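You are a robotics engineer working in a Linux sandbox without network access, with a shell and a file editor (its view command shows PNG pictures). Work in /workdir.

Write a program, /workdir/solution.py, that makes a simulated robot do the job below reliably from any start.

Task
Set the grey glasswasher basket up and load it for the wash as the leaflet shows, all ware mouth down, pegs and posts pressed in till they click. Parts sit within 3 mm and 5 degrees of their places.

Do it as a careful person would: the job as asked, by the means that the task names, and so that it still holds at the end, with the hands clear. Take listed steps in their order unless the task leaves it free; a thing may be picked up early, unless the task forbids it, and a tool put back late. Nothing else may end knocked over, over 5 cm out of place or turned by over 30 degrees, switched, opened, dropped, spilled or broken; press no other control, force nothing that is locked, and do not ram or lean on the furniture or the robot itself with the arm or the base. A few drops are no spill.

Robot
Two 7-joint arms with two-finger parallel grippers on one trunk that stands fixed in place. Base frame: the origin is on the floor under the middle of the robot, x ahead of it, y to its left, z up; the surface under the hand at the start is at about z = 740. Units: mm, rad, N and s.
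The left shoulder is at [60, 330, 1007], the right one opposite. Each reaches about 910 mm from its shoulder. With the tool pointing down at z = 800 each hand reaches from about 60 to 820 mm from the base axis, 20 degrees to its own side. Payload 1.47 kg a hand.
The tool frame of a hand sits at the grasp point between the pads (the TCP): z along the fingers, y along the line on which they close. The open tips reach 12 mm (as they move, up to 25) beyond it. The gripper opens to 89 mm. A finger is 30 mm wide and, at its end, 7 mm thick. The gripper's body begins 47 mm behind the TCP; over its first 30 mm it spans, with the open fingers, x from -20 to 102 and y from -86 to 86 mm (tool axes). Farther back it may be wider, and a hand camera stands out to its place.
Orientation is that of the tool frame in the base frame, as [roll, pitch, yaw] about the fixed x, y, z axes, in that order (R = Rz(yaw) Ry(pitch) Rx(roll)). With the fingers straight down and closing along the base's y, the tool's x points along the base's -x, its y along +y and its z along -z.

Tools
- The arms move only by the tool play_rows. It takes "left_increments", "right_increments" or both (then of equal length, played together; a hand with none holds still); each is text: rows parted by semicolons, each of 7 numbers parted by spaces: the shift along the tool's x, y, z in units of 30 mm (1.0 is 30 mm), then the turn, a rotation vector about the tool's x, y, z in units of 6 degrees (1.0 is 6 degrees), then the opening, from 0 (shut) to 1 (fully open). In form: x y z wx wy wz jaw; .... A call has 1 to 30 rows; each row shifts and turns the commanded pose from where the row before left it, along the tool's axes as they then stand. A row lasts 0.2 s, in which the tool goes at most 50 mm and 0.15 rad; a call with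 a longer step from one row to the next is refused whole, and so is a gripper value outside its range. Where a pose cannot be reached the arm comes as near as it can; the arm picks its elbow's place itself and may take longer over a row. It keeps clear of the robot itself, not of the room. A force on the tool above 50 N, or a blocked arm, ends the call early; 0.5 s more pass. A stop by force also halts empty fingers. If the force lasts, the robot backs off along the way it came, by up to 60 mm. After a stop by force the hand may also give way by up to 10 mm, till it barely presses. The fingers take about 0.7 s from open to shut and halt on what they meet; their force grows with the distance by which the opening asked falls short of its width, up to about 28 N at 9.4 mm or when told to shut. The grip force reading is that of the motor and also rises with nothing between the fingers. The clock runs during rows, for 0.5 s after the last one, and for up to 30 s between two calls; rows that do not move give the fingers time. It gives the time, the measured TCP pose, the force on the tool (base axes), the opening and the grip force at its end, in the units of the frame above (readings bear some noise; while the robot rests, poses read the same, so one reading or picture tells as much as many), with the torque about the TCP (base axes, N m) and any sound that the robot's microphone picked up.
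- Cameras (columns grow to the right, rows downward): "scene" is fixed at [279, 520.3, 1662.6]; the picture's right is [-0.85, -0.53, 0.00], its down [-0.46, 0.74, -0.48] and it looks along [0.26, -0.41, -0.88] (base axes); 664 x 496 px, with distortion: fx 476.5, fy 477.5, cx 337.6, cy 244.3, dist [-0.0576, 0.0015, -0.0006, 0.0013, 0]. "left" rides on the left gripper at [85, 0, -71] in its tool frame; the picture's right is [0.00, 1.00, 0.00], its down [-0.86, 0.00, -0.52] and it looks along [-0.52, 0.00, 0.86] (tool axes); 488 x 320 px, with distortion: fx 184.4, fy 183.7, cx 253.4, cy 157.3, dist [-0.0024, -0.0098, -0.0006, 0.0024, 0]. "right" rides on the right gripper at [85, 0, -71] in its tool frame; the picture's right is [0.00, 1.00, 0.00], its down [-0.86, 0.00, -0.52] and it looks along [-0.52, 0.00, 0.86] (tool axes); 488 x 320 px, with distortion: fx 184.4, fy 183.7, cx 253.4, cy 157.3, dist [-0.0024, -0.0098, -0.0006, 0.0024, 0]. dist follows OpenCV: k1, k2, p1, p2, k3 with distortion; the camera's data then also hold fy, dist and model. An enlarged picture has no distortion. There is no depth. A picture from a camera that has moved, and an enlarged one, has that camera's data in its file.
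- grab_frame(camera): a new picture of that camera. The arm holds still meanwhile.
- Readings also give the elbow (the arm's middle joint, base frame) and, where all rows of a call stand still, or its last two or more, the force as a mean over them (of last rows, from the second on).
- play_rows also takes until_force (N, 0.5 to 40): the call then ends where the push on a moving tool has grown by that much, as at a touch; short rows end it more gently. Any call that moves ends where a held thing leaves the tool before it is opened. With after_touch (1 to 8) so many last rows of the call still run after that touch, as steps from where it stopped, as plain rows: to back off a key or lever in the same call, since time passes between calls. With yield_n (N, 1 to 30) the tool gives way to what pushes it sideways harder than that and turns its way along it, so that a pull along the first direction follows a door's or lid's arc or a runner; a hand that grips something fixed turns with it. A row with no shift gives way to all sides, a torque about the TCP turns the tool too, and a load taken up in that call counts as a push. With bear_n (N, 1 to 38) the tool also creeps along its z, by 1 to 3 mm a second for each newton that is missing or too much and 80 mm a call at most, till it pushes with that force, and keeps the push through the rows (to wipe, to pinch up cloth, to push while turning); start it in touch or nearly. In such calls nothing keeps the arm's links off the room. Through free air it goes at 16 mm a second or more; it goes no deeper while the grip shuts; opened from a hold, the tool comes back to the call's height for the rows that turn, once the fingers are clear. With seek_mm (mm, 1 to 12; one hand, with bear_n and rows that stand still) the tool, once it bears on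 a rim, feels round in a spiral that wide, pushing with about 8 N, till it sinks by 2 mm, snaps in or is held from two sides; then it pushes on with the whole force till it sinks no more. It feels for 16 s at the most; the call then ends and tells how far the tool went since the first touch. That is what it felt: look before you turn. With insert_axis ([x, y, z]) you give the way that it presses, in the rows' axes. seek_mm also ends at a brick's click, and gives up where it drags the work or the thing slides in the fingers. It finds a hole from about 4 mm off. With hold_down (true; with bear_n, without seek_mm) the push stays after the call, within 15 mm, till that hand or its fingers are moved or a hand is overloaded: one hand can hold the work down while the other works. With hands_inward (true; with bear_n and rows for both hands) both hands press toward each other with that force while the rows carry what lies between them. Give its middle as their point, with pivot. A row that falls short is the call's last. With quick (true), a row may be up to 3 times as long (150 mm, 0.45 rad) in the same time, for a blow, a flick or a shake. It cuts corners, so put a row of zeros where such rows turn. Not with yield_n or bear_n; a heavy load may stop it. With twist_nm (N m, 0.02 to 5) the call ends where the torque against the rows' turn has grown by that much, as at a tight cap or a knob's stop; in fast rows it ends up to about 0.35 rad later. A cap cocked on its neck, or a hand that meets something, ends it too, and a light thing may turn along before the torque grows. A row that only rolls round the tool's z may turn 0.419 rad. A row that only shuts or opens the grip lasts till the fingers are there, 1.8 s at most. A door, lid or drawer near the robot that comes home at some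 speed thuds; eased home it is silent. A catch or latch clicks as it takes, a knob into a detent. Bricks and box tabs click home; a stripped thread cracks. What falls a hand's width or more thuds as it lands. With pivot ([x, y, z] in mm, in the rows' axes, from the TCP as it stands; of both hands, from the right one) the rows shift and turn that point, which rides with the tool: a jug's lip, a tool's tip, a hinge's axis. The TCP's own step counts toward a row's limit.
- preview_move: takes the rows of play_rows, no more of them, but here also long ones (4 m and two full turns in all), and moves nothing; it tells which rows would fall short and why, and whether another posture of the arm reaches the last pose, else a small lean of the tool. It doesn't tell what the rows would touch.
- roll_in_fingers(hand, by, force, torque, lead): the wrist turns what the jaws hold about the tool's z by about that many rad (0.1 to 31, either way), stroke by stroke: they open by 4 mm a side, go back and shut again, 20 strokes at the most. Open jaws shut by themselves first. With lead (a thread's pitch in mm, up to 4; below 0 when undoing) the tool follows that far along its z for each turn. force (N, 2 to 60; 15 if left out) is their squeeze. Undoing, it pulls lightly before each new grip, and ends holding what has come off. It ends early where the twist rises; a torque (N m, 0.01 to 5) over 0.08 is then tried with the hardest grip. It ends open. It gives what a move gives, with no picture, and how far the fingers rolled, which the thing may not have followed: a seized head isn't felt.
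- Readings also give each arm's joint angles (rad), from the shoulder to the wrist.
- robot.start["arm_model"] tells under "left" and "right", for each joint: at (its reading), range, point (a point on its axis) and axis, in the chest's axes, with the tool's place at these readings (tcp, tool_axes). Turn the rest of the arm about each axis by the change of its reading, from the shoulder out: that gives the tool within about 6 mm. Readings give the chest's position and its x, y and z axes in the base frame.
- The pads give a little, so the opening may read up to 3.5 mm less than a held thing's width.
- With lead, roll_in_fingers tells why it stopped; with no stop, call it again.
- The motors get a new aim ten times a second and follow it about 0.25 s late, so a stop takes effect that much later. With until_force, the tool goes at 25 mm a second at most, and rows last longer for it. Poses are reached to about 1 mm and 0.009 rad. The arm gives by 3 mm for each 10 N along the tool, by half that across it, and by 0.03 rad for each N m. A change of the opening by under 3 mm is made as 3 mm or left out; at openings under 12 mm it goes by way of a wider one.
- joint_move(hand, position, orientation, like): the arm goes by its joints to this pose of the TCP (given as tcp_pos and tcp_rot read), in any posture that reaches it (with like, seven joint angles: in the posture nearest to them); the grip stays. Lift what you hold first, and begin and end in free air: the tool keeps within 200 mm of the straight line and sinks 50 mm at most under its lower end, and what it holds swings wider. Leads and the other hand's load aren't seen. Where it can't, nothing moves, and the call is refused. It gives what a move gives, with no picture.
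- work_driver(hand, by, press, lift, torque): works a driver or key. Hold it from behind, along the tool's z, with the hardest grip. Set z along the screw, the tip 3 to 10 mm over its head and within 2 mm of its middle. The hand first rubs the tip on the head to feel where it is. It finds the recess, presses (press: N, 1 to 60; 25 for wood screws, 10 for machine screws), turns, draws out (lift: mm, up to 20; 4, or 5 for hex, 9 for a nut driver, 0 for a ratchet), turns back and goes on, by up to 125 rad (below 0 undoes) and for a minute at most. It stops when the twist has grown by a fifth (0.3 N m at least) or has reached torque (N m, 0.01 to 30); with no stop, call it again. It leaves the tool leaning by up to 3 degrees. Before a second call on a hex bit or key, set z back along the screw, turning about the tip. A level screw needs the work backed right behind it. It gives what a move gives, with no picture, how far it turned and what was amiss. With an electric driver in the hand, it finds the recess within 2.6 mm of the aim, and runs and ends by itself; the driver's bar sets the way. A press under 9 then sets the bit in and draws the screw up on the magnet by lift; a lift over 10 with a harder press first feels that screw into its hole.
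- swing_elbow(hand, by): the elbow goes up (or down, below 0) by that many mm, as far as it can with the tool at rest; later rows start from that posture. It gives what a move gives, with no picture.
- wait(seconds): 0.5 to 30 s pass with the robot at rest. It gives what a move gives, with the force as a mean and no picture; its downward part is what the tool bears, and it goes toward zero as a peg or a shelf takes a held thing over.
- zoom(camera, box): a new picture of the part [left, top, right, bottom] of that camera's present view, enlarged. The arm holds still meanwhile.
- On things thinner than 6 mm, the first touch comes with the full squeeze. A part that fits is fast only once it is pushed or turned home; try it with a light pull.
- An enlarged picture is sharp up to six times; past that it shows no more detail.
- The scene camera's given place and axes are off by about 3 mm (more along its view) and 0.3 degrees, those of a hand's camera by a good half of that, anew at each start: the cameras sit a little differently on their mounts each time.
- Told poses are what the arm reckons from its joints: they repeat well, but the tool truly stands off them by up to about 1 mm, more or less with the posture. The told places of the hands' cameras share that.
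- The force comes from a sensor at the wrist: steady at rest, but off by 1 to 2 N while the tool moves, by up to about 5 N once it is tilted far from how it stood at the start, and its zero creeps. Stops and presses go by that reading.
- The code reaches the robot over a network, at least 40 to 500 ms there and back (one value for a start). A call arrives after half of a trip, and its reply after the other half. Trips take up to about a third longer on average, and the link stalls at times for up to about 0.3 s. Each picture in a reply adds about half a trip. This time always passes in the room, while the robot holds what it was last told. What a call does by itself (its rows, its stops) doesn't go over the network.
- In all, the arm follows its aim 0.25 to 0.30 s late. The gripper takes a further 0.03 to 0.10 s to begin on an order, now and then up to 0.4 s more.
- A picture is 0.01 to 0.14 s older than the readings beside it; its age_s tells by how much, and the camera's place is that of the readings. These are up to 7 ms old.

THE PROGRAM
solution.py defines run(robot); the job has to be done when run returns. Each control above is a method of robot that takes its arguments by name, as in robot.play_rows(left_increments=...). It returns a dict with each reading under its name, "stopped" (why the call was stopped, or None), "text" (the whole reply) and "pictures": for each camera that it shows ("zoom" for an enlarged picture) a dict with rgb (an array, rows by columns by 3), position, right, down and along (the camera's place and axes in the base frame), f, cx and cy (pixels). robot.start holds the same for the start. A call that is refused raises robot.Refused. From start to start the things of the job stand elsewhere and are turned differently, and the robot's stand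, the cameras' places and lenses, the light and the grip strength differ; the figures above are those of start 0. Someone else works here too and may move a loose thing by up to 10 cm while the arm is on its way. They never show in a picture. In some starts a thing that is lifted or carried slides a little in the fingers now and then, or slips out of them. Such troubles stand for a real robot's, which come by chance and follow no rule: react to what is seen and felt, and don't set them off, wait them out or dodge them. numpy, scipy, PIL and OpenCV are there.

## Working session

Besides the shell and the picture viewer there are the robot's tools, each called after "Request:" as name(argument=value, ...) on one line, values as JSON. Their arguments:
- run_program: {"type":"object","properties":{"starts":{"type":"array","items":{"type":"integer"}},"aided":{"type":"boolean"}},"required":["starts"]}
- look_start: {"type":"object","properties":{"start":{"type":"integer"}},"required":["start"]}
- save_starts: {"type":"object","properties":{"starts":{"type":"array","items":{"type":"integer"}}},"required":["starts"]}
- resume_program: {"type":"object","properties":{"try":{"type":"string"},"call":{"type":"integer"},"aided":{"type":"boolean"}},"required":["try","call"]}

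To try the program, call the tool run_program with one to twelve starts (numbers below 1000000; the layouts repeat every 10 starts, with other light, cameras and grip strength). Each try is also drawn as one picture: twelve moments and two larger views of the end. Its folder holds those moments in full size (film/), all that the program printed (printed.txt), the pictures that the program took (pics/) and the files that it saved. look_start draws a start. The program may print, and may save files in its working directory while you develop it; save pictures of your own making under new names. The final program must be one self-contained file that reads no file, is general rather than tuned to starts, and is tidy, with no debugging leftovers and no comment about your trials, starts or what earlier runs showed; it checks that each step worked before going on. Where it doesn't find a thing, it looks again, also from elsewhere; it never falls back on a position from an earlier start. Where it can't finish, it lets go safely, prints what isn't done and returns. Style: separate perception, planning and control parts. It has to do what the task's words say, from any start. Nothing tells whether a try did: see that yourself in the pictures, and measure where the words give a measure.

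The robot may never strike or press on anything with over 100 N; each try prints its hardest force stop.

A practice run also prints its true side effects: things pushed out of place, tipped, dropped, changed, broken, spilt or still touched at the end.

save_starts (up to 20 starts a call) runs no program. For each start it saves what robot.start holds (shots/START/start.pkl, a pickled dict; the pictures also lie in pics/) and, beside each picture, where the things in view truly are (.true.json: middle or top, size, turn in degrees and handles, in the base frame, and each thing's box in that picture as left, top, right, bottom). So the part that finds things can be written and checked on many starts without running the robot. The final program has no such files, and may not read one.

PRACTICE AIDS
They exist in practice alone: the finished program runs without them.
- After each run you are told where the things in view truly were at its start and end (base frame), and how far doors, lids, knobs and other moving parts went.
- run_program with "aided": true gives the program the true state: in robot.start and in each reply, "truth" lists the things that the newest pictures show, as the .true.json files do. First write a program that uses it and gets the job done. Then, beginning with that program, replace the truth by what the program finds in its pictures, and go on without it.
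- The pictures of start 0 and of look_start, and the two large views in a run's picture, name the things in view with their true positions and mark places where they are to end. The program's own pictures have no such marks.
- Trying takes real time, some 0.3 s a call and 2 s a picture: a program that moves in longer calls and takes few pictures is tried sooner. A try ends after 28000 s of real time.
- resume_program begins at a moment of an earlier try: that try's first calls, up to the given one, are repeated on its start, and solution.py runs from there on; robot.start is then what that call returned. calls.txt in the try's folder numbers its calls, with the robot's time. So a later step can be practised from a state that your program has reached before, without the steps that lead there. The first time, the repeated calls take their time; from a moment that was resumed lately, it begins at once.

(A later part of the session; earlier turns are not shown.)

Request:
run_program(starts=[30,31,32,33,34,35,36,37,38,39])

```text
start 30: the program ran to its end; ended at 1747 s after 956 calls; force stops 0; side effects: gr glass11 is still touched; picture: runs/016_start30/film.png
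truly, at the start (base frame, mm): 
truly, at the end (base frame, mm): 
eft
[ 1708 #954]   plan_lay_down r558 -> None  
near left post: there is no free spot
[ 1708 #954]  > lay_down left
[ 1708 #954]   plan_lay_down r559 -> None  
near left post: there is no free spot
[ 1708 #954]  > lay_down left
[ 1708 #954]   plan_lay_down r560 -> None  
near right post: there is no free spot
[ 1708 #954]  > lay_down left
[ 1708 #954]   plan_lay_down r561 -> None  
near right post: there is no free spot
[ 1708 #954]  > lay_down left
[ 1708 #954]   plan_lay_down r562 -> None  
near right post: there is no free spot
[ 1708 #954]  > lay_down left
[ 1708 #954]   plan_lay_down r563 -> None  
near right post: there is no free spot
[ 1708 #954]  > lay_down left
[ 1708 #954]   plan_lay_down r564 -> None  
near right post: there is no free spot
[ 1708 #954]  > lay_down left
[ 1708 #954]   plan_lay_down r565 -> None  
near right post: there is no free spot
[ 1708 #954]  > lay_down left
[ 1708 #954]   plan_lay_down r566 -> None  
near right post: there is no free spot
[ 1708 #954]  > lay_down left
[ 1708 #954]   plan_lay_down r567 -> None  
near right post: there is no free spot
[ 1708 #954]  > lay_down left
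[ 1708 #954]   plan_lay_down r568 -> None  
near right post: there is no free spot
[ 1708 #954]  > lay_down left
[ 1708 #954]   plan_lay_down r569 -> None  
near right post: there is no free spot
[ 1708 #954]  > lay_down left
[ 1708 #954]   plan_lay_down r570 -> None  
near right post: there is no free spot
[ 1708 #954]  > lay_down left
[ 1708 #954]   plan_lay_down r571 -> None  
near right post: there is no free spot
[ 1708 #954]  > lay_down left
[ 1708 #954]   plan_lay_down r572 -> None  
near right post: there is no free spot
[ 1708 #954]  > lay_down left
[ 1708 #954]   plan_lay_down r573 -> None  
near right post: there is no free spot
[ 1708 #954]  > lay_down left
[ 1708 #954]   plan_lay_down r574 -> None  
letting go: there is no free spot
[ 1708 #954]  > lay_down left
[ 1708 #954]   plan_lay_down r575 -> None  
letting go: there is no free spot
[ 1708 #954]  > lay_down left
[ 1708 #954]   plan_lay_down r576 -> None  
letting go: there is no free spot
[ 1708 #954]  > lay_down left
[ 1708 #954]   plan_lay_down r577 -> None  
letting go: there is no free spot
not done: the middle green glass
not done: the left green glass
not done: the right amber glass
not done: the middle amber glass
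not done: the left amber glass
not done: the far left post
not done: the far right post
not done: the near left post
not done: the near right post
real 3377 s

start 31: the program ran to its end; ended at 3066 s after 1254 calls; force stops 0; side effects: none; picture: runs/016_start31/film.png
truly, at the start (base frame, mm): 
truly, at the end (base frame, mm): long divider middle [520.0, 1.0, 771.0], turned -90.0 degrees; cross divider middle [556.0, 39.0, 771.0], turned 180.0 degrees; long divider middle [585.0, -283.0, 771.0], turned -90.0 degrees; cross divider middle [556.0, -36.0, 771.0], turned 180.0 degrees; amber water glass middle [486.0, 74.0, 785.0], turned 34.0 degrees; amber water glass middle [485.0, -73.0, 785.0], turned 98.0 degrees; amber water glass middle [486.0, 1.0, 785.0], turned 81.0 degrees; green water glass middle [556.0, 74.0, 788.0], turned 45.0 degrees; green water glass middle [555.0, -73.0, 788.0], turned 78.0 degrees; green water glass middle [555.0, 0.0, 788.0], turned 76.0 degrees; red coffee beaker middle [626.0, -73.0, 786.0], turned 75.0 degrees; red coffee beaker middle [625.0, 74.0, 786.0], turned 54.0 degrees; red coffee beaker middle [626.0, 2.0, 786.0], turned 99.0 degrees; stacking post middle [671.0, 122.0, 810.0], turned -105.0 degrees; stacking post middle [670.0, -120.0, 810.0], turned 107.0 degrees; stacking post middle [662.0, -285.0, 783.0], turned -165.0 degrees
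236]     ~ play_rows stops so far: 1
near right post: the left hand did not get there
[ 3005 #1237]    ~ play_rows stops so far: 1
[ 3009 #1238]    ~ play_rows stops so far: 1
[ 3009 #1238]  plan_place r487 near right post -> [0.01 <T [ 446.5 -119.1  843.2] z[-0.21 -0.02 -0.98] x[ 0.97  0.08 -0.21]>]  
[ 3009 #1238]  > seat right near right post <T [ 446.5 -119.1  843.2] z[-0.21 -0.02 -0.98] x[ 0.97  0.08 -0.21]>
[ 3013 #1239]     ~ play_rows stops so far: 1
[ 3018 #1240]     ~ play_rows left hand out of reach, approached as far as the arm can: row 17 (row 17: the arm would meet the other arm; short by 12.0 mm and 0.017 rad) | stops so far: 1
[ 3020 #1241]     ~ play_rows stops so far: 1
near right post: the left hand did not get there
[ 3025 #1242]    ~ play_rows stops so far: 1
[ 3029 #1243]    ~ play_rows stops so far: 1
[ 3029 #1243]  feel  left [ 5.27 49.72 25.  ] 8 5 -> 54.45 of 55.9 f8 F=[ 0.3 -0.5  1.6] q=[-0.33  0.09 -0.08  1.83 -0.    1.24 -0.37] (4s)
[ 3033 #1244]    ~ play_rows stops so far: 1
[ 3034 #1245]    ~ play_rows stops so far: 1
[ 3034 #1245]  plan_place r488 near right post -> [0.01 <T [ 446.5 -119.1  843.2] z[-0.21 -0.02 -0.98] x[ 0.97  0.08 -0.21]>]  
[ 3034 #1245]  > seat right near right post <T [ 446.5 -119.1  843.2] z[-0.21 -0.02 -0.98] x[ 0.97  0.08 -0.21]>
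[ 3038 #1246]     ~ play_rows stops so far: 1
[ 3043 #1247]     ~ play_rows left hand out of reach, approached as far as the arm can: row 17 (row 17: the arm would meet the other arm; short by 12.0 mm and 0.017 rad) | the left wrist leant on something, up to 6 N | stops so far: 1
[ 3044 #1248]     ~ play_rows stops so far: 1
near right post: the left hand did not get there
[ 3044 #1248]  > lay_down right
[ 3044 #1248]   plan_lay_down r489 -> <T [ 667.3 -283.2  814.5] z[-0.21 -0.02 -0.98] x[ 0.97  0.07 -0.21]>  
[ 3051 #1249]     ~ play_rows stops so far: 1
[ 3056 #1250]     ~ play_rows stops so far: 1
[ 3060 #1251]     ~ play_rows stops so far: 1 | stopped in row 15 (right hand): the force on the tool changed by as much as was asked; the commanded pose now lies on the row's line, as far along as the tool got
[ 3060 #1251]   feel  right [ -0.  -0. -32.] 3 -> 26.70 of 32.0 f3 F=[0.3 0.3 0.1] q=[ 0.18  0.82 -0.16  1.26  0.12  1.28 -0.06] (5s)
[ 3060 #1252]     ~ play_rows stops so far: 1
[ 3062 #1253]     ~ play_rows stops so far: 1
[ 3066 #1254]    ~ play_rows stops so far: 1
not done: the far long divider
not done: the near left post
not done: the near right post
real 4861 s

start 32: the program ran to its end; ended at 3230 s after 1236 calls; force stops 0; side effects: none; picture: runs/016_start32/film.png
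truly, at the start (base frame, mm): 
truly, at the end (base frame, mm): long divider middle [518.0, -53.0, 771.0], turned 90.0 degrees; cross divider middle [553.0, -15.0, 771.0], turned -180.0 degrees; long divider middle [585.0, -333.0, 771.0], turned -90.0 degrees; cross divider middle [554.0, -89.0, 771.0], turned -179.0 degrees; amber water glass middle [486.0, -53.0, 785.0], turned 91.0 degrees; amber water glass middle [483.0, 23.0, 785.0], turned -164.0 degrees; amber water glass middle [485.0, -127.0, 785.0], turned 90.0 degrees; green water glass middle [554.0, 20.0, 788.0], turned 81.0 degrees; green water glass middle [554.0, -51.0, 788.0], turned 87.0 degrees; green water glass middle [555.0, -128.0, 788.0], turned 79.0 degrees; red coffee beaker middle [623.0, 23.0, 786.0], turned 54.0 degrees; red coffee beaker middle [623.0, -52.0, 786.0], turned 69.0 degrees; red coffee beaker middle [624.0, -124.0, 786.0], turned 63.0 degrees; stacking post middle [669.0, -172.0, 810.0], turned -16.0 degrees; stacking post middle [556.0, -496.0, 751.0], turned -126.0 degrees; stacking post middle [437.0, 68.0, 810.0], turned 105.0 degrees
t post <T [443.4  68.3 849.1] z[-0.08  0.01 -1.  ] x[ 0.98 -0.16 -0.08]>
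[ 3215 #1225]      ~ play_rows stops so far: 19
[ 3217 #1226]      ~ play_rows stops so far: 19
[ 3218 #1227]      ~ play_rows stops so far: 19
[ 3219 #1228]      ~ play_rows stops so far: 19
[ 3221 #1229]      ~ play_rows stops so far: 19 | stopped in row 8 (left hand): the force on the tool changed by as much as was asked; the commanded pose now lies on the row's line, as far along as the tool got
[ 3221 #1229]    feel  left [ -0.  -0. -16.] 4 -> 10.20 of 16.0 f4 F=[0.3 0.2 1.6] q=[ 1.26  0.19 -0.69  2.14  0.2   0.94  0.28] (4s)
[ 3223 #1230]       . F [ 1.1  0.3 10.8] z 870.8 xy [440.5  68.2] lead [-3.4  2.5 -6. ]
[ 3223 #1230]      ~ play_rows stops so far: 19
[ 3224 #1231]       . F [ 0.7 -0.3 19.3] z 869.9 xy [440.6  68.2] lead [ -5.2   4.  -11.4]
[ 3224 #1231]      ~ play_rows heard: snap | stops so far: 19
[ 3226 #1232]       . F [0.1 0.8 0.9] z 870.1 xy [440.2  68.7] lead [-1.   0.6  0.3]
[ 3226 #1232]      ~ play_rows stops so far: 19
[ 3226 #1232]    press  left -> 1.20  (14s)
[ 3228 #1233]      ~ play_rows stops so far: 19
[ 3229 #1234]      ~ play_rows stops so far: 19
[ 3229 #1236]   register r539 -> True  
[ 3229 #1236]   register r540 -> True  
[ 3229 #1236]   fit r541 [v302 v303] -> <post [437.7  68.9 789.7] ax[ 0. -0.  1.] yaw152.1 s0.98>  
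[ 3229 #1236]   measure  near left post [left right] -> None ERR [-0.14  0.14 -0.73] 0.7mm 0.2deg s0.98 clicks 4 
Traceback (most recent call last):
  File "solution.py", line 2329, in run
    try: _resume(robot,*RESUME) if 'RESUME' in globals() else _run(robot)
                                                              ~~~~^^^^^^^
  File "solution.py", line 2221, in run
    Job(robot).run()
    ~~~~~~~~~~~~~~^^
  File "solution.py", line 2216, in run
    self.work()
    ~~~~~~~~~^^
  File "solution.py", line 2205, in work
    self.persist(place.name, lambda: self.advance(place), lambda: place.thing is not None)
    ~~~~~~~~~~~~^^^^^^^^^^^^^^^^^^^^^^^^^^^^^^^^^^^^^^^^^^^^^^^^^^^^^^^^^^^^^^^^^^^^^^^^^^
  File "solution.py", line 2113, in persist
    step()
    ~~~~^^
  File "solution.py", line 2205, in <lambda>
    self.persist(place.name, lambda: self.advance(place), lambda: place.thing is not None)
                                     ~~~~~~~~~~~~^^^^^^^
  File "solution.py", line 2312, in _a
    if _S['t']>3200: raise SystemError('too long')
                     ^^^^^^^^^^^^^^^^^^^^^^^^^^^^^
SystemError: too long
real 5275 s

start 33: the program ran to its end; ended at 3203 s after 1471 calls; force stops 0; side effects: none; picture: runs/016_start33/film.png
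truly, at the start (base frame, mm): long divider middle [585.0, -283.0, 771.0], turned -90.0 degrees; cross divider middle [685.0, -283.0, 771.0], turned -90.0 degrees; long divider middle [635.0, -283.0, 771.0], turned -90.0 degrees; cross divider middle [735.0, -283.0, 771.0], turned -90.0 degrees; amber water glass middle [576.0, 284.0, 781.0], turned 92.0 degrees; amber water glass middle [482.0, 200.0, 781.0], turned 92.0 degrees; amber water glass middle [671.0, 367.0, 781.0], turned 92.0 degrees; green water glass middle [476.0, 360.0, 784.0], turned 92.0 degrees; green water glass middle [579.0, 204.0, 784.0], turned 92.0 degrees; green water glass middle [674.0, 287.0, 784.0], turned 92.0 degrees; red coffee beaker middle [479.0, 280.0, 782.0], turned 92.0 degrees; red coffee beaker middle [574.0, 364.0, 782.0], turned 92.0 degrees; red coffee beaker middle [677.0, 208.0, 782.0], turned 92.0 degrees; stacking post middle [496.0, -179.0, 759.0], turned -25.0 degrees; stacking post middle [497.0, -462.0, 751.0], turned -54.0 degrees; stacking post middle [434.0, -151.0, 751.0], turned -136.0 degrees
truly, at the end (base frame, mm): 
.0/71.0 c0.15>]  (38s)
[ 3138 #1457]  > pick <green glass [475.9 360.4 743.3] ax[0. 0. 1.] yaw-0.7 s0.79> [v470 v471] <G p[ 9.2  0.  32.1] z[-0.5   0.   -0.87] w58.0/71.0 c0.15> left
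[ 3174 #1460]   fit r607 [v470 v471 v472] -> <green glass [475.3 359.8 743.2] ax[0.01 0.01 1.  ] yaw-0.9 s0.78>  
[ 3174 #1460]   support r608 [v472] -> 0.75  
[ 3182 #1464]     ~ play_rows stopped in row 16 (left hand): the force on the tool changed by as much as was asked; the commanded pose now lies on the row's line, as far along as the tool got
[ 3182 #1464]   feel  left [-15.27  -0.03 -25.83] 4 -> 27.95 of 30.0 f4 F=[-0.3  0.4  1.7] q=[-0.26  0.56  0.23  1.85 -0.14  1.28  0.03] (4s)
[ 3184 #1465]   take  left -> None w=55.2 F=[0.2 0.3 4.6] (11s)
[ 3186 #1466]   feel  left [ 0.  0. 24.] 4 -> 21.50 of 24.0 f20 F=[-0.2  0.5 -0.7] q=[-0.26  0.52  0.23  1.84 -0.13  1.32  0.02] (4s)
[ 3186 #1466]  plan_place r609 middle green glass -> [inf None]  
[ 3186 #1466]  plan_handover r610 middle green glass -> None  
[ 3186 #1466]  > lay_down left
[ 3186 #1466]   plan_lay_down r611 -> <T [426.1  84.9 776.2] z[ 0.44  0.24 -0.87] x[-0.76 -0.42 -0.5 ]>  
[ 3199 #1469]     ~ play_rows stopped in row 16 (left hand): the force on the tool changed by as much as was asked; the commanded pose now lies on the row's line, as far along as the tool got
[ 3199 #1469]   feel  left [ -0.  -0. -32.] 3 -> 26.60 of 32.0 f3 F=[0.2 0.1 0.4] q=[ 0.07  0.32  0.68  2.4  -1.25  0.72 -0.86] (5s)
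Traceback (most recent call last):
  File "solution.py", line 2329, in run
    try: _resume(robot,*RESUME) if 'RESUME' in globals() else _run(robot)
                                                              ~~~~^^^^^^^
  File "solution.py", line 2221, in run
    Job(robot).run()
    ~~~~~~~~~~~~~~^^
  File "solution.py", line 2216, in run
    self.work()
    ~~~~~~~~~^^
  File "solution.py", line 2205, in work
    self.persist(place.name, lambda: self.advance(place), lambda: place.thing is not None)
    ~~~~~~~~~~~~^^^^^^^^^^^^^^^^^^^^^^^^^^^^^^^^^^^^^^^^^^^^^^^^^^^^^^^^^^^^^^^^^^^^^^^^^^
  File "solution.py", line 2113, in persist
    step()
    ~~~~^^
  File "solution.py", line 2205, in <lambda>
    self.persist(place.name, lambda: self.advance(place), lambda: place.thing is not None)
                                     ~~~~~~~~~~~~^^^^^^^
  File "solution.py", line 2312, in _a
    if _S['t']>3200: raise SystemError('too long')
                     ^^^^^^^^^^^^^^^^^^^^^^^^^^^^^
SystemError: too long
real 5166 s

start 34: the program ran to its end; ended at 3296 s after 1348 calls; force stops 3, the hardest at 61 N; side effects: none; picture: runs/016_start34/film.png
truly, at the start (base frame, mm): long divider middle [579.0, -272.0, 771.0], turned -88.0 degrees; cross divider middle [679.0, -269.0, 771.0], turned -88.0 degrees; long divider middle [629.0, -271.0, 771.0], turned -88.0 degrees; cross divider middle [729.0, -267.0, 771.0], turned -88.0 degrees; amber water glass middle [579.0, 277.0, 781.0], turned 87.0 degrees; amber water glass middle [476.0, 202.0, 781.0], turned 87.0 degrees; amber water glass middle [681.0, 351.0, 781.0], turned 87.0 degrees; green water glass middle [486.0, 362.0, 784.0], turned 87.0 degrees; green water glass middle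 [574.0, 197.0, 784.0], turned 87.0 degrees; green water glass middle [677.0, 271.0, 784.0], turned 87.0 degrees; red coffee beaker middle [481.0, 282.0, 782.0], turned 87.0 degrees; red coffee beaker middle [583.0, 357.0, 782.0], turned 87.0 degrees; red coffee beaker middle [672.0, 191.0, 782.0], turned 87.0 degrees; stacking post middle [779.0, -9.0, 751.0], turned 119.0 degrees; stacking post middle [549.0, -279.0, 759.0], turned 1.0 degrees; stacking post middle [443.0, -342.0, 759.0], turned -128.0 degrees
truly, at the end (base frame, mm): long divider middle [640.0, 0.0, 771.0], turned -90.0 degrees; cross divider middle [679.0, -267.0, 771.0], turned -88.0 degrees; long divider middle [698.0, -290.0, 817.0], turned 180.0 degrees; cross divider middle [730.0, -263.0, 771.0], turned -88.0 degrees; amber water glass middle [535.0, 74.0, 785.0], turned 51.0 degrees; amber water glass middle [534.0, -1.0, 785.0], turned 78.0 degrees; amber water glass middle [535.0, -74.0, 785.0], turned 73.0 degrees; green water glass middle [605.0, 73.0, 788.0], turned 45.0 degrees; green water glass middle [604.0, -74.0, 788.0], turned 78.0 degrees; green water glass middle [605.0, -1.0, 788.0], turned 66.0 degrees; red coffee beaker middle [675.0, -75.0, 786.0], turned 47.0 degrees; red coffee beaker middle [675.0, -1.0, 786.0], turned 113.0 degrees; red coffee beaker middle [675.0, 74.0, 786.0], turned 14.0 degrees; stacking post middle [700.0, -236.0, 759.0], turned -2.0 degrees; stacking post middle [490.0, 121.0, 810.0], turned -127.0 degrees; stacking post middle [720.0, 120.0, 810.0], turned -58.0 degrees
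[ 0.99  0.13 -0.04] yaw-31.6 s0.61>
[ 3272 #1338]     ~ play_rows stops so far: 3, the hardest at 61 N
[ 3275 #1339]     ~ play_rows stops so far: 3, the hardest at 61 N
[ 3278 #1341]     ~ play_rows stops so far: 3, the hardest at 61 N
[ 3278 #1342]   find_round r504 red peg [v385 v386] [ 38.98 158.98] 6 -> []  
[ 3278 #1342]   find_round r505 post [v385 v386] [ 38.98 158.98] 6 -> [<post [738.3 129.8 695.6] ax[-0.27 -0.12  0.96] yaw12.4 s0.79> <post [627.6 125.  745.6] ax[0.06 0.08 0.99] yaw3.0 s0.50> <post [656.1 117.8 781.2] ax[0.94 0.29 0.16] yaw-56.2 s0.41>]  
[ 3278 #1342]   fit r506 [v385 v386] -> <post [657.9  98.  756.5] ax[ 1.    0.08 -0.03] yaw-63.7 s0.34>  
[ 3278 #1342]  > inspect <post [535.6 -94.1 750.6] ax[-0.81 -0.57 -0.17] yaw-51.6 s0.56>
[ 3282 #1343]     ~ play_rows stops so far: 3, the hardest at 61 N
[ 3287 #1344]     ~ play_rows stops so far: 3, the hardest at 61 N
[ 3294 #1346]     ~ play_rows stops so far: 3, the hardest at 61 N
[ 3296 #1347]     ~ play_rows stops so far: 3, the hardest at 61 N
[ 3296 #1348]   find_round r507 red peg [v387 v388] [-169.98  -49.98] 6 -> []  
[ 3296 #1348]   find_round r508 post [v387 v388] [-169.98  -49.98] 6 -> [<post [507.1 -91.5 738.7] ax[-0.44 -0.83  0.34] yaw-26.9 s0.50> <post [ 548.8 -145.1  764.9] ax[-1.    0.04 -0.06] yaw0.2 s0.41>]  
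[ 3296 #1348]   fit r509 [v387 v388] -> <post [532.1 -90.8 737.2] ax[-0.77 -0.61  0.16] yaw-54.4 s0.68>  
near right post: no post is to be found
Traceback (most recent call last):
  File "solution.py", line 2329, in run
    try: _resume(robot,*RESUME) if 'RESUME' in globals() else _run(robot)
                                                              ~~~~^^^^^^^
  File "solution.py", line 2221, in run
    Job(robot).run()
    ~~~~~~~~~~~~~~^^
  File "solution.py", line 2216, in run
    self.work()
    ~~~~~~~~~^^
  File "solution.py", line 2205, in work
    self.persist(place.name, lambda: self.advance(place), lambda: place.thing is not None)
    ~~~~~~~~~~~~^^^^^^^^^^^^^^^^^^^^^^^^^^^^^^^^^^^^^^^^^^^^^^^^^^^^^^^^^^^^^^^^^^^^^^^^^^
  File "solution.py", line 2113, in persist
    step()
    ~~~~^^
  File "solution.py", line 2205, in <lambda>
    self.persist(place.name, lambda: self.advance(place), lambda: place.thing is not None)
                                     ~~~~~~~~~~~~^^^^^^^
  File "solution.py", line 2312, in _a
    if _S['t']>3200: raise SystemError('too long')
                     ^^^^^^^^^^^^^^^^^^^^^^^^^^^^^
SystemError: too long
real 5310 s

start 35: the program ran to its end; ended at 3350 s after 1483 calls; force stops 0; side effects: none; picture: runs/016_start35/film.png
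truly, at the start (base frame, mm): 
truly, at the end (base frame, mm): long divider middle [691.0, 150.0, 771.0], turned -90.0 degrees; cross divider middle [656.0, 187.0, 771.0], turned 180.0 degrees; long divider middle [621.0, 150.0, 771.0], turned -90.0 degrees; cross divider middle [656.0, 113.0, 771.0], turned 180.0 degrees; amber water glass middle [585.0, 224.0, 785.0], turned 51.0 degrees; amber water glass middle [586.0, 75.0, 785.0], turned 87.0 degrees; amber water glass middle [586.0, 149.0, 785.0], turned 11.0 degrees; green water glass middle [656.0, 223.0, 788.0], turned -61.0 degrees; green water glass middle [656.0, 76.0, 788.0], turned 81.0 degrees; green water glass middle [656.0, 148.0, 788.0], turned 106.0 degrees; red coffee beaker middle [726.0, 75.0, 786.0], turned 142.0 degrees; red coffee beaker middle [726.0, 150.0, 786.0], turned 100.0 degrees; red coffee beaker middle [726.0, 223.0, 786.0], turned 43.0 degrees; stacking post middle [771.0, 271.0, 810.0], turned -6.0 degrees; stacking post middle [896.0, -181.0, 751.0], turned 141.0 degrees; stacking post middle [771.0, 29.0, 810.0], turned -162.0 degrees
w0.2 s0.54> <post [749.2 278.8 726.5] ax[-0.05 -0.03  1.  ] yaw-3.3 s0.49>]  (9s)
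[ 3295 #1471]   find_round r573 post [-409.96  710.04] 6 -> [<post [770.8  30.2 790.1] ax[ 0.02 -0.29  0.96] yaw-1.9 s0.64> <post [740.8 253.5 780.5] ax[ 0.48 -0.28 -0.83] yaw-1.7 s0.55> <post [560.1 275.8 775.6] ax[-0.2  -0.17 -0.97] yaw0.9 s0.52> <post [749.6 278.4 726. ] ax[-0.06 -0.03  1.  ] yaw-3.8 s0.49> <post [651.7 265.9 726.7] ax[-0.55 -0.    0.84] yaw2.1 s0.43>]  (25s)
[ 3295 #1471]  > inspect <post [749.2 278.8 726.5] ax[-0.05 -0.03  1.  ] yaw-3.3 s0.49>
[ 3332 #1475]   find_round r574 post [v535 v536] 6 -> [<post [747.5 274.1 747.5] ax[-0.01  0.24  0.97] yaw25.1 s0.49> <post [655.4 269.6 747.6] ax[0.96 0.18 0.21] yaw-174.0 s0.48>]  
[ 3332 #1475]   fit r575 [v535 v536] -> <post [750.  272.4 725.1] ax[-0.08  0.08  0.99] yaw-10.7 s0.30>  
[ 3332 #1475]  > inspect <post [658.1 269.4 754.6] ax[-0.94 -0.12 -0.31] yaw-35.4 s0.59>
[ 3341 #1479]   find_round r576 post [v537 v538] 6 -> [<post [718.7 286.6 771.5] ax[-0.98  0.03 -0.21] yaw-53.6 s0.44>]  
[ 3341 #1479]   fit r577 [v537 v538] -> <post [654.9 274.2 763.7] ax[-0.92 -0.25 -0.31] yaw-33.8 s0.44>  
[ 3341 #1479]  > inspect <post [770.8  30.2 790.1] ax[ 0.02 -0.29  0.96] yaw-1.9 s0.64>
[ 3350 #1483]   find_round r578 post [v539 v540] [-37.93  82.07] 6 -> []  
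[ 3350 #1483]   fit r579 [v539 v540] -> <post [772.2  32.1 792.6] ax[-0.05 -0.38  0.92] yaw-1.3 s0.32>  
near right post: no post is to be found
Traceback (most recent call last):
  File "solution.py", line 2329, in run
    try: _resume(robot,*RESUME) if 'RESUME' in globals() else _run(robot)
                                                              ~~~~^^^^^^^
  File "solution.py", line 2221, in run
    Job(robot).run()
    ~~~~~~~~~~~~~~^^
  File "solution.py", line 2216, in run
    self.work()
    ~~~~~~~~~^^
  File "solution.py", line 2205, in work
    self.persist(place.name, lambda: self.advance(place), lambda: place.thing is not None)
    ~~~~~~~~~~~~^^^^^^^^^^^^^^^^^^^^^^^^^^^^^^^^^^^^^^^^^^^^^^^^^^^^^^^^^^^^^^^^^^^^^^^^^^
  File "solution.py", line 2113, in persist
    step()
    ~~~~^^
  File "solution.py", line 2205, in <lambda>
    self.persist(place.name, lambda: self.advance(place), lambda: place.thing is not None)
                                     ~~~~~~~~~~~~^^^^^^^
  File "solution.py", line 2312, in _a
    if _S['t']>3200: raise SystemError('too long')
                     ^^^^^^^^^^^^^^^^^^^^^^^^^^^^^
SystemError: too long
real 5387 s

start 36: the program ran to its end; ended at 2754 s after 2098 calls; force stops 0; side effects: gr mark0 is still touched; picture: runs/016_start36/film.png
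truly, at the start (base frame, mm): 
truly, at the end (base frame, mm): long divider middle [470.0, 50.0, 771.0], turned -90.0 degrees; cross divider middle [505.0, 87.0, 771.0], turned -180.0 degrees; long divider middle [535.0, -233.0, 771.0], turned -90.0 degrees; cross divider middle [505.0, 13.0, 771.0], turned -180.0 degrees; amber water glass middle [478.0, 322.0, 781.0], turned 91.0 degrees; amber water glass middle [382.0, 239.0, 781.0], turned 91.0 degrees; amber water glass middle [574.0, 404.0, 781.0], turned 91.0 degrees; green water glass middle [378.0, 399.0, 784.0], turned 91.0 degrees; green water glass middle [490.0, 256.0, 784.0], turned 72.0 degrees; green water glass middle [576.0, 324.0, 784.0], turned 91.0 degrees; red coffee beaker middle [380.0, 319.0, 782.0], turned 91.0 degrees; red coffee beaker middle [476.0, 402.0, 782.0], turned 91.0 degrees; red coffee beaker middle [578.0, 244.0, 782.0], turned 91.0 degrees; stacking post middle [347.0, 137.0, 751.0], turned 43.0 degrees; stacking post middle [322.0, -217.0, 755.0], turned -134.0 degrees; stacking post middle [306.0, -329.0, 751.0], turned -144.0 degrees
 1: the arm would meet the other arm; short by 5.0 mm and 0.0 rad)
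[ 2746 #1725]  feel  left [ -7.38 -49.45  25.  ] 8 5 -> 0.00 of 55.9 f8 F=[-0.6  0.6  0.5] q=[ 0.56  0.79  0.69  0.91 -0.63  2.38  0.14] 
[ 2747 #1726]    ~ play_rows right hand out of reach, approached as far as the arm can: row 1 (row 1: the arm would meet the other arm; short by 5.0 mm and 0.0 rad)
[ 2747 #1726]  feel  right [ 7.38 49.45 25.  ] 8 5 -> 0.00 of 55.9 f8 F=[0.1 1.  0.2] q=[ 0.94  1.16  0.24  0.61 -0.25  1.35  0.56] 
[ 2748 #1727]    ~ play_rows left hand out of reach, approached as far as the arm can: row 1 (row 1: the arm would meet the other arm; short by 9.0 mm and 0.0 rad)
[ 2749 #1728]    ~ play_rows left hand out of reach, approached as far as the arm can: row 1 (row 1: the arm would meet the other arm; short by 5.0 mm and 0.0 rad)
[ 2749 #1728]  feel  left [ -7.38 -49.45  25.  ] 8 5 -> 0.00 of 55.9 f8 F=[-0.5  0.7  0.5] q=[ 0.56  0.79  0.69  0.91 -0.63  2.38  0.14] 
[ 2750 #1729]    ~ play_rows right hand out of reach, approached as far as the arm can: row 1 (row 1: the arm would meet the other arm; short by 5.0 mm and 0.0 rad)
[ 2750 #1729]  feel  right [ 7.38 49.45 25.  ] 8 5 -> 0.00 of 55.9 f8 F=[0.1 1.  0.2] q=[ 0.94  1.16  0.24  0.61 -0.25  1.35  0.56] 
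[ 2751 #1730]    ~ play_rows left hand out of reach, approached as far as the arm can: row 1 (row 1: the arm would meet the other arm; short by 9.0 mm and 0.0 rad)
[ 2752 #1731]    ~ play_rows left hand out of reach, approached as far as the arm can: row 1 (row 1: the arm would meet the other arm; short by 5.0 mm and 0.0 rad)
[ 2752 #1731]  feel  left [ -7.38 -49.45  25.  ] 8 5 -> 0.00 of 55.9 f8 F=[-0.5  0.9  0.5] q=[ 0.56  0.79  0.69  0.91 -0.63  2.38  0.14] 
[ 2754 #1732]    ~ play_rows right hand out of reach, approached as far as the arm can: row 1 (row 1: the arm would meet the other arm; short by 5.0 mm and 0.0 rad)
[ 2754 #1732]  feel  right [ 7.38 49.45 25.  ] 8 5 -> 0.00 of 55.9 f8 F=[0.1 0.9 0.2] q=[ 0.94  1.16  0.24  0.61 -0.25  1.35  0.56] 
not done: the far long divider
not done: the orange peg
not done: the right red beaker
not done: the middle red beaker
not done: the left red beaker
not done: the right green glass
not done: the middle green glass
not done: the left green glass
not done: the right amber glass
not done: the middle amber glass
not done: the left amber glass
not done: the far left post
not done: the far right post
not done: the near left post
not done: the near right post
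real 5183 s

start 37: the program ran to its end; ended at 1912 s after 937 calls; force stops 0; side effects: none; picture: runs/016_start37/film.png
truly, at the start (base frame, mm): 
truly, at the end (base frame, mm): long divider middle [642.0, 2.0, 771.0], turned -90.0 degrees; cross divider middle [607.0, 39.0, 771.0], turned -180.0 degrees; long divider middle [572.0, 1.0, 771.0], turned -90.0 degrees; cross divider middle [607.0, -35.0, 771.0], turned -180.0 degrees; amber water glass middle [537.0, 1.0, 785.0], turned 95.0 degrees; amber water glass middle [537.0, 75.0, 785.0], turned 55.0 degrees; amber water glass middle [536.0, -74.0, 785.0], turned 66.0 degrees; green water glass middle [606.0, 74.0, 788.0], turned 53.0 degrees; green water glass middle [607.0, -73.0, 788.0], turned 90.0 degrees; green water glass middle [607.0, 0.0, 788.0], turned 75.0 degrees; red coffee beaker middle [675.0, 75.0, 786.0], turned 59.0 degrees; red coffee beaker middle [677.0, -72.0, 786.0], turned 150.0 degrees; red coffee beaker middle [677.0, 1.0, 786.0], turned -21.0 degrees; stacking post middle [721.0, -119.0, 810.0], turned 84.0 degrees; stacking post middle [721.0, 123.0, 810.0], turned -91.0 degrees; stacking post middle [491.0, -120.0, 810.0], turned 123.0 degrees
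e  
[ 1870 #917]   find_in_hand r451 [v267 v268] -> <post [ 490.4 -120.8  812. ] ax[-0.01 -0.    1.  ] yaw-15.5 s0.91>  
[ 1874 #918]     ~ play_rows stopped in row 13 (left hand): the force on the tool changed by as much as was asked; the commanded pose now lies on the row's line, as far along as the tool got
[ 1874 #918]   feel  left [ -0.    -0.   -24.99] 5 -> 21.30 of 25.0 f5 F=[ 0.8  0.2 -0.6] q=[ 1.77  1.65 -1.72  1.27  1.09  1.52 -1.84] (12s)
[ 1875 #919]      . F [ 0.6 -0.3  8.3] z 836.5 xy [ 478.7 -134.2] lead [-1.4  0.4 -7.2]
[ 1877 #920]      . F [ 0.7 -0.2 17.1] z 836.1 xy [ 478.7 -134.3] lead [ -2.1   1.4 -14.2]
[ 1878 #921]      . F [ 1.1 -1.4 26.1] z 835.4 xy [ 478.5 -134.7] lead [ -2.6   2.8 -21. ]
[ 1878 #921]     ~ play_rows heard: snap
[ 1879 #922]      . F [ 1.   0.6 -0.7] z 835.5 xy [ 478.5 -134.6] lead [-0.6 -0.4  0.4]
[ 1879 #922]   press  left 2.19 -> 1.40  (25s)
[ 1882 #926]   register r452 -> True  
[ 1882 #926]   register r453 -> True  
[ 1882 #926]   fit r454 [v269 v270] -> <post [ 490.4 -120.9  789.4] ax[-0.01 -0.01  1.  ] yaw-14.1 s0.97>  
[ 1882 #926]   measure  near right post [left right] -> None ERR [ 0.01  0.61 -0.66] 0.8mm 0.5deg s0.97 clicks 6 
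[ 1884 #927]    ~ play_rows right hand out of reach, approached as far as the arm can: row 4 (row 4: the arm would meet the other arm; short by 7.0 mm and 0.0 rad)
[ 1885 #928]    ~ play_rows right hand out of reach, approached as far as the arm can: row 1 (row 1: the arm would meet the other arm; short by 5.0 mm and 0.0 rad)
[ 1885 #928]  feel  right [ 5.92 49.65 25.  ] 8 5 -> -0.17 of 55.9 f8 F=[-0.6 -1.1 -0.2] q=[ 1.03  0.86 -0.33  0.98 -0.2   1.82 -0.2 ] 
[ 1887 #929]    ~ play_rows left hand out of reach, approached as far as the arm can: row 2 (row 2: the arm would meet the other arm; short by 10.0 mm and 0.0 rad)
[ 1888 #930]    ~ play_rows left hand out of reach, approached as far as the arm can: row 1 (row 1: the arm would meet the other arm; short by 5.0 mm and 0.0 rad)
[ 1888 #930]  feel  left [ -5.66 -49.68  25.  ] 8 5 -> 0.09 of 55.9 f8 F=[ 0.5  0.3 -1.2] q=[ 1.6   1.8  -2.21  1.18  1.42  1.88 -1.96] 
[ 1897 #932]  feel  right [  4.48 -49.8   25.  ] 8 5 -> 54.78 of 55.9 f8 F=[-0.5 -1.1  0. ] q=[ 0.39  0.25 -0.96  1.81  0.22  1.19 -0.64] (2s)
[ 1905 #934]  feel  left [ 0.28 50.   25.  ] 8 5 -> 55.59 of 55.9 f8 F=[ 0.9 -0.1 -0.8] q=[ 0.58  1.26 -1.89  1.69  1.21  1.84 -1.22] (2s)
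[ 1912 #937]  change_posture  left -> None  (3s)
not done: the near left post
real 3307 s

start 38: the program ran to its end; ended at 3005 s after 1463 calls; force stops 0; side effects: none; picture: runs/016_start38/film.png
truly, at the start (base frame, mm): 
truly, at the end (base frame, mm): long divider middle [648.0, 190.0, 771.0], turned -90.0 degrees; cross divider middle [613.0, 227.0, 771.0], turned 180.0 degrees; long divider middle [577.0, 191.0, 771.0], turned -90.0 degrees; cross divider middle [613.0, 153.0, 771.0], turned 180.0 degrees; amber water glass middle [542.0, 115.0, 785.0], turned 80.0 degrees; amber water glass middle [542.0, 191.0, 785.0], turned 86.0 degrees; amber water glass middle [542.0, 264.0, 785.0], turned 37.0 degrees; green water glass middle [613.0, 116.0, 788.0], turned 71.0 degrees; green water glass middle [610.0, 188.0, 788.0], turned 74.0 degrees; green water glass middle [614.0, 265.0, 788.0], turned 44.0 degrees; red coffee beaker middle [682.0, 117.0, 786.0], turned 79.0 degrees; red coffee beaker middle [682.0, 192.0, 786.0], turned 51.0 degrees; red coffee beaker middle [682.0, 264.0, 786.0], turned 52.0 degrees; stacking post middle [727.0, 69.0, 810.0], turned 167.0 degrees; stacking post middle [728.0, 311.0, 810.0], turned -93.0 degrees; stacking post middle [609.0, -109.0, 783.0], turned -154.0 degrees
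 ]>]  
[ 2953 #1446]  > seat left near right post <T [496.8  70.2 842.1] z[-0.    0.01 -1.  ] x[ 0.96 -0.26 -0.  ]>
[ 2955 #1447]     ~ play_rows stops so far: 10
[ 2959 #1448]     ~ play_rows stops so far: 10
[ 2965 #1449]     ~ play_rows right hand out of reach, approached as far as the arm can: row 18 (row 18: the arm would meet the other arm; short by 21.0 mm and 0.035 rad) | stops so far: 10
[ 2967 #1450]     ~ play_rows stops so far: 10
near right post: the right hand did not get there
[ 2967 #1450]  > lay_down left
[ 2967 #1450]   plan_lay_down r626 -> <T [ 608.8 -107.9  813.1] z[ 0.01  0.   -1.  ] x[-0.26 -0.96 -0.  ]>  
[ 2971 #1451]     ~ play_rows right hand out of reach, approached as far as the arm can: row 8 (row 8: the arm would meet the other arm; short by 9.0 mm and 0.0 rad) | stops so far: 10
letting go: the right hand did not get there
[ 2972 #1452]    ~ play_rows right hand out of reach, approached as far as the arm can: row 1 (row 1: the arm would meet the other arm; short by 9.0 mm and 0.0 rad) | stops so far: 10
[ 2973 #1453]    ~ play_rows stops so far: 10
[ 2974 #1454]    ~ play_rows right hand out of reach, approached as far as the arm can: row 3 (row 3: the arm would meet the other arm; short by 5.0 mm and 0.0 rad) | stops so far: 10
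[ 2974 #1454]  feel  right [-47.89  14.38  25.  ] 8 5 -> 8.20 of 55.9 f8 F=[-0.4 -0.6 -0.2] q=[ 0.9   0.67  0.65  1.52 -1.1   1.87  1.7 ] (2s)
[ 2978 #1455]    ~ play_rows stops so far: 10
[ 2983 #1456]    ~ play_rows stops so far: 10
[ 2986 #1457]    ~ play_rows stops so far: 10
[ 2986 #1457]  feel  right [  2.07 -49.96  25.  ] 8 5 -> 56.11 of 55.9 f8 F=[-0.3 -0.5 -0.4] q=[-0.18  0.24 -0.23  1.7   0.06  1.22 -0.42] (3s)
[ 2986 #1457]  > lay_down left
[ 2986 #1457]   plan_lay_down r627 -> <T [ 608.7 -108.   813.1] z[ 0.01  0.   -1.  ] x[-0. -1. -0.]>  (2s)
[ 2988 #1458]     ~ play_rows stops so far: 10
[ 2993 #1459]     ~ play_rows stops so far: 10
[ 2997 #1460]     ~ play_rows stops so far: 10 | stopped in row 14 (left hand): the force on the tool changed by as much as was asked; the commanded pose now lies on the row's line, as far along as the tool got
[ 2997 #1460]   feel  left [ -0.  -0. -32.] 3 -> 22.00 of 32.0 f3 F=[ 0.5 -1.3  0.1] q=[ 0.53  1.04  0.29  0.91 -0.28  1.21 -0.79] (4s)
[ 2998 #1461]     ~ play_rows stops so far: 10
[ 3000 #1462]     ~ play_rows stops so far: 10
[ 3005 #1463]    ~ play_rows stops so far: 10
not done: the middle green glass
not done: the near right post
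real 4908 s

start 39: the program ran to its end; ended at 3327 s after 1536 calls; force stops 0; side effects: none; picture: runs/016_start39/film.png
truly, at the start (base frame, mm): 
truly, at the end (base frame, mm): long divider middle [526.0, 135.0, 771.0], turned 94.0 degrees; cross divider middle [563.0, 101.0, 771.0], turned 4.0 degrees; long divider middle [611.0, -285.0, 771.0], turned -83.0 degrees; cross divider middle [559.0, 174.0, 771.0], turned 4.0 degrees; amber water glass middle [496.0, 59.0, 785.0], turned 94.0 degrees; amber water glass middle [487.0, 205.0, 785.0], turned 70.0 degrees; amber water glass middle [490.0, 133.0, 785.0], turned 82.0 degrees; green water glass middle [565.0, 59.0, 788.0], turned 79.0 degrees; green water glass middle [549.0, 213.0, 788.0], turned -100.0 degrees; green water glass middle [371.0, -16.0, 765.0], turned -97.0 degrees; red coffee beaker middle [626.0, 217.0, 786.0], turned 78.0 degrees; red coffee beaker middle [624.0, 137.0, 786.0], turned 72.0 degrees; red coffee beaker middle [629.0, 65.0, 786.0], turned 82.0 degrees; stacking post middle [172.0, 72.0, 57.0], turned 113.0 degrees; stacking post middle [750.0, 21.0, 751.0], turned 69.0 degrees; stacking post middle [684.0, 25.0, 810.0], turned 79.0 degrees
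06 0.23 0.97] yaw2.4 s0.75>
[ 3299 #1524]   find_round r705 post [v481 v482] [ -7.57 112.43] 9 -> [<post [768.8  13.1 744.7] ax[-0.93  0.35  0.13] yaw70.1 s1.00>]  
[ 3299 #1524]   fit r706 [v481 v482] -> <post [665.1  49.3 751.6] ax[-0.15  0.43  0.89] yaw13.2 s0.53>  
[ 3299 #1524]  > inspect <post [651.4 212.4 756.5] ax[-0.13  0.67  0.73] yaw5.7 s0.64>
[ 3311 #1528]   find_round r707 post [v483 v484] 9 -> [<post [598.9 262.4 757.5] ax[1.   0.07 0.01] yaw-85.8 s0.71>]  
[ 3311 #1528]   fit r708 [v483 v484] -> <post [651.  213.  753.7] ax[-0.1   0.64  0.76] yaw3.5 s0.61>  
[ 3311 #1528]  > inspect <post [487.6 139.3 743.3] ax[0.95 0.25 0.17] yaw-75.1 s0.62>
[ 3319 #1532]   find_round r709 post [v485 v486] [ 86.28 206.28] 9 -> []  
[ 3319 #1532]   fit r710 [v485 v486] -> <post [483.9 131.3 749.7] ax[0.96 0.27 0.01] yaw-74.3 s0.53>  
[ 3319 #1532]  > inspect <post [560.4 261.  755.5] ax[1.   0.07 0.02] yaw-85.9 s0.85>
[ 3327 #1536]   find_round r711 post [v487 v488] 9 -> [<post [560.  262.6 761.4] ax[ 0.99  0.03 -0.15] yaw74.8 s0.80> <post [577.5 269.4 793.8] ax[0.98 0.22 0.03] yaw-77.4 s0.47> <post [607.6 272.6 773.9] ax[-0.98 -0.15  0.1 ] yaw-55.4 s0.44>]  
[ 3327 #1536]   fit r712 [v487 v488] -> <post [559.3 261.3 756.4] ax[ 1.    0.06 -0.02] yaw-86.2 s0.83>  
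[ 3327 #1536]  plan_pick r713 near left post -> [inf None]  (2s)
[ 3327 #1536]  plan_pick r714 near left post -> [inf None]  (5s)
near left post: the post lies where it can't be taken
Traceback (most recent call last):
  File "solution.py", line 2329, in run
    try: _resume(robot,*RESUME) if 'RESUME' in globals() else _run(robot)
                                                              ~~~~^^^^^^^
  File "solution.py", line 2221, in run
    Job(robot).run()
    ~~~~~~~~~~~~~~^^
  File "solution.py", line 2216, in run
    self.work()
    ~~~~~~~~~^^
  File "solution.py", line 2205, in work
    self.persist(place.name, lambda: self.advance(place), lambda: place.thing is not None)
    ~~~~~~~~~~~~^^^^^^^^^^^^^^^^^^^^^^^^^^^^^^^^^^^^^^^^^^^^^^^^^^^^^^^^^^^^^^^^^^^^^^^^^^
  File "solution.py", line 2113, in persist
    step()
    ~~~~^^
  File "solution.py", line 2205, in <lambda>
    self.persist(place.name, lambda: self.advance(place), lambda: place.thing is not None)
                                     ~~~~~~~~~~~~^^^^^^^
  File "solution.py", line 2312, in _a
    if _S['t']>3200: raise SystemError('too long')
                     ^^^^^^^^^^^^^^^^^^^^^^^^^^^^^
SystemError: too long
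real 5906 s
```

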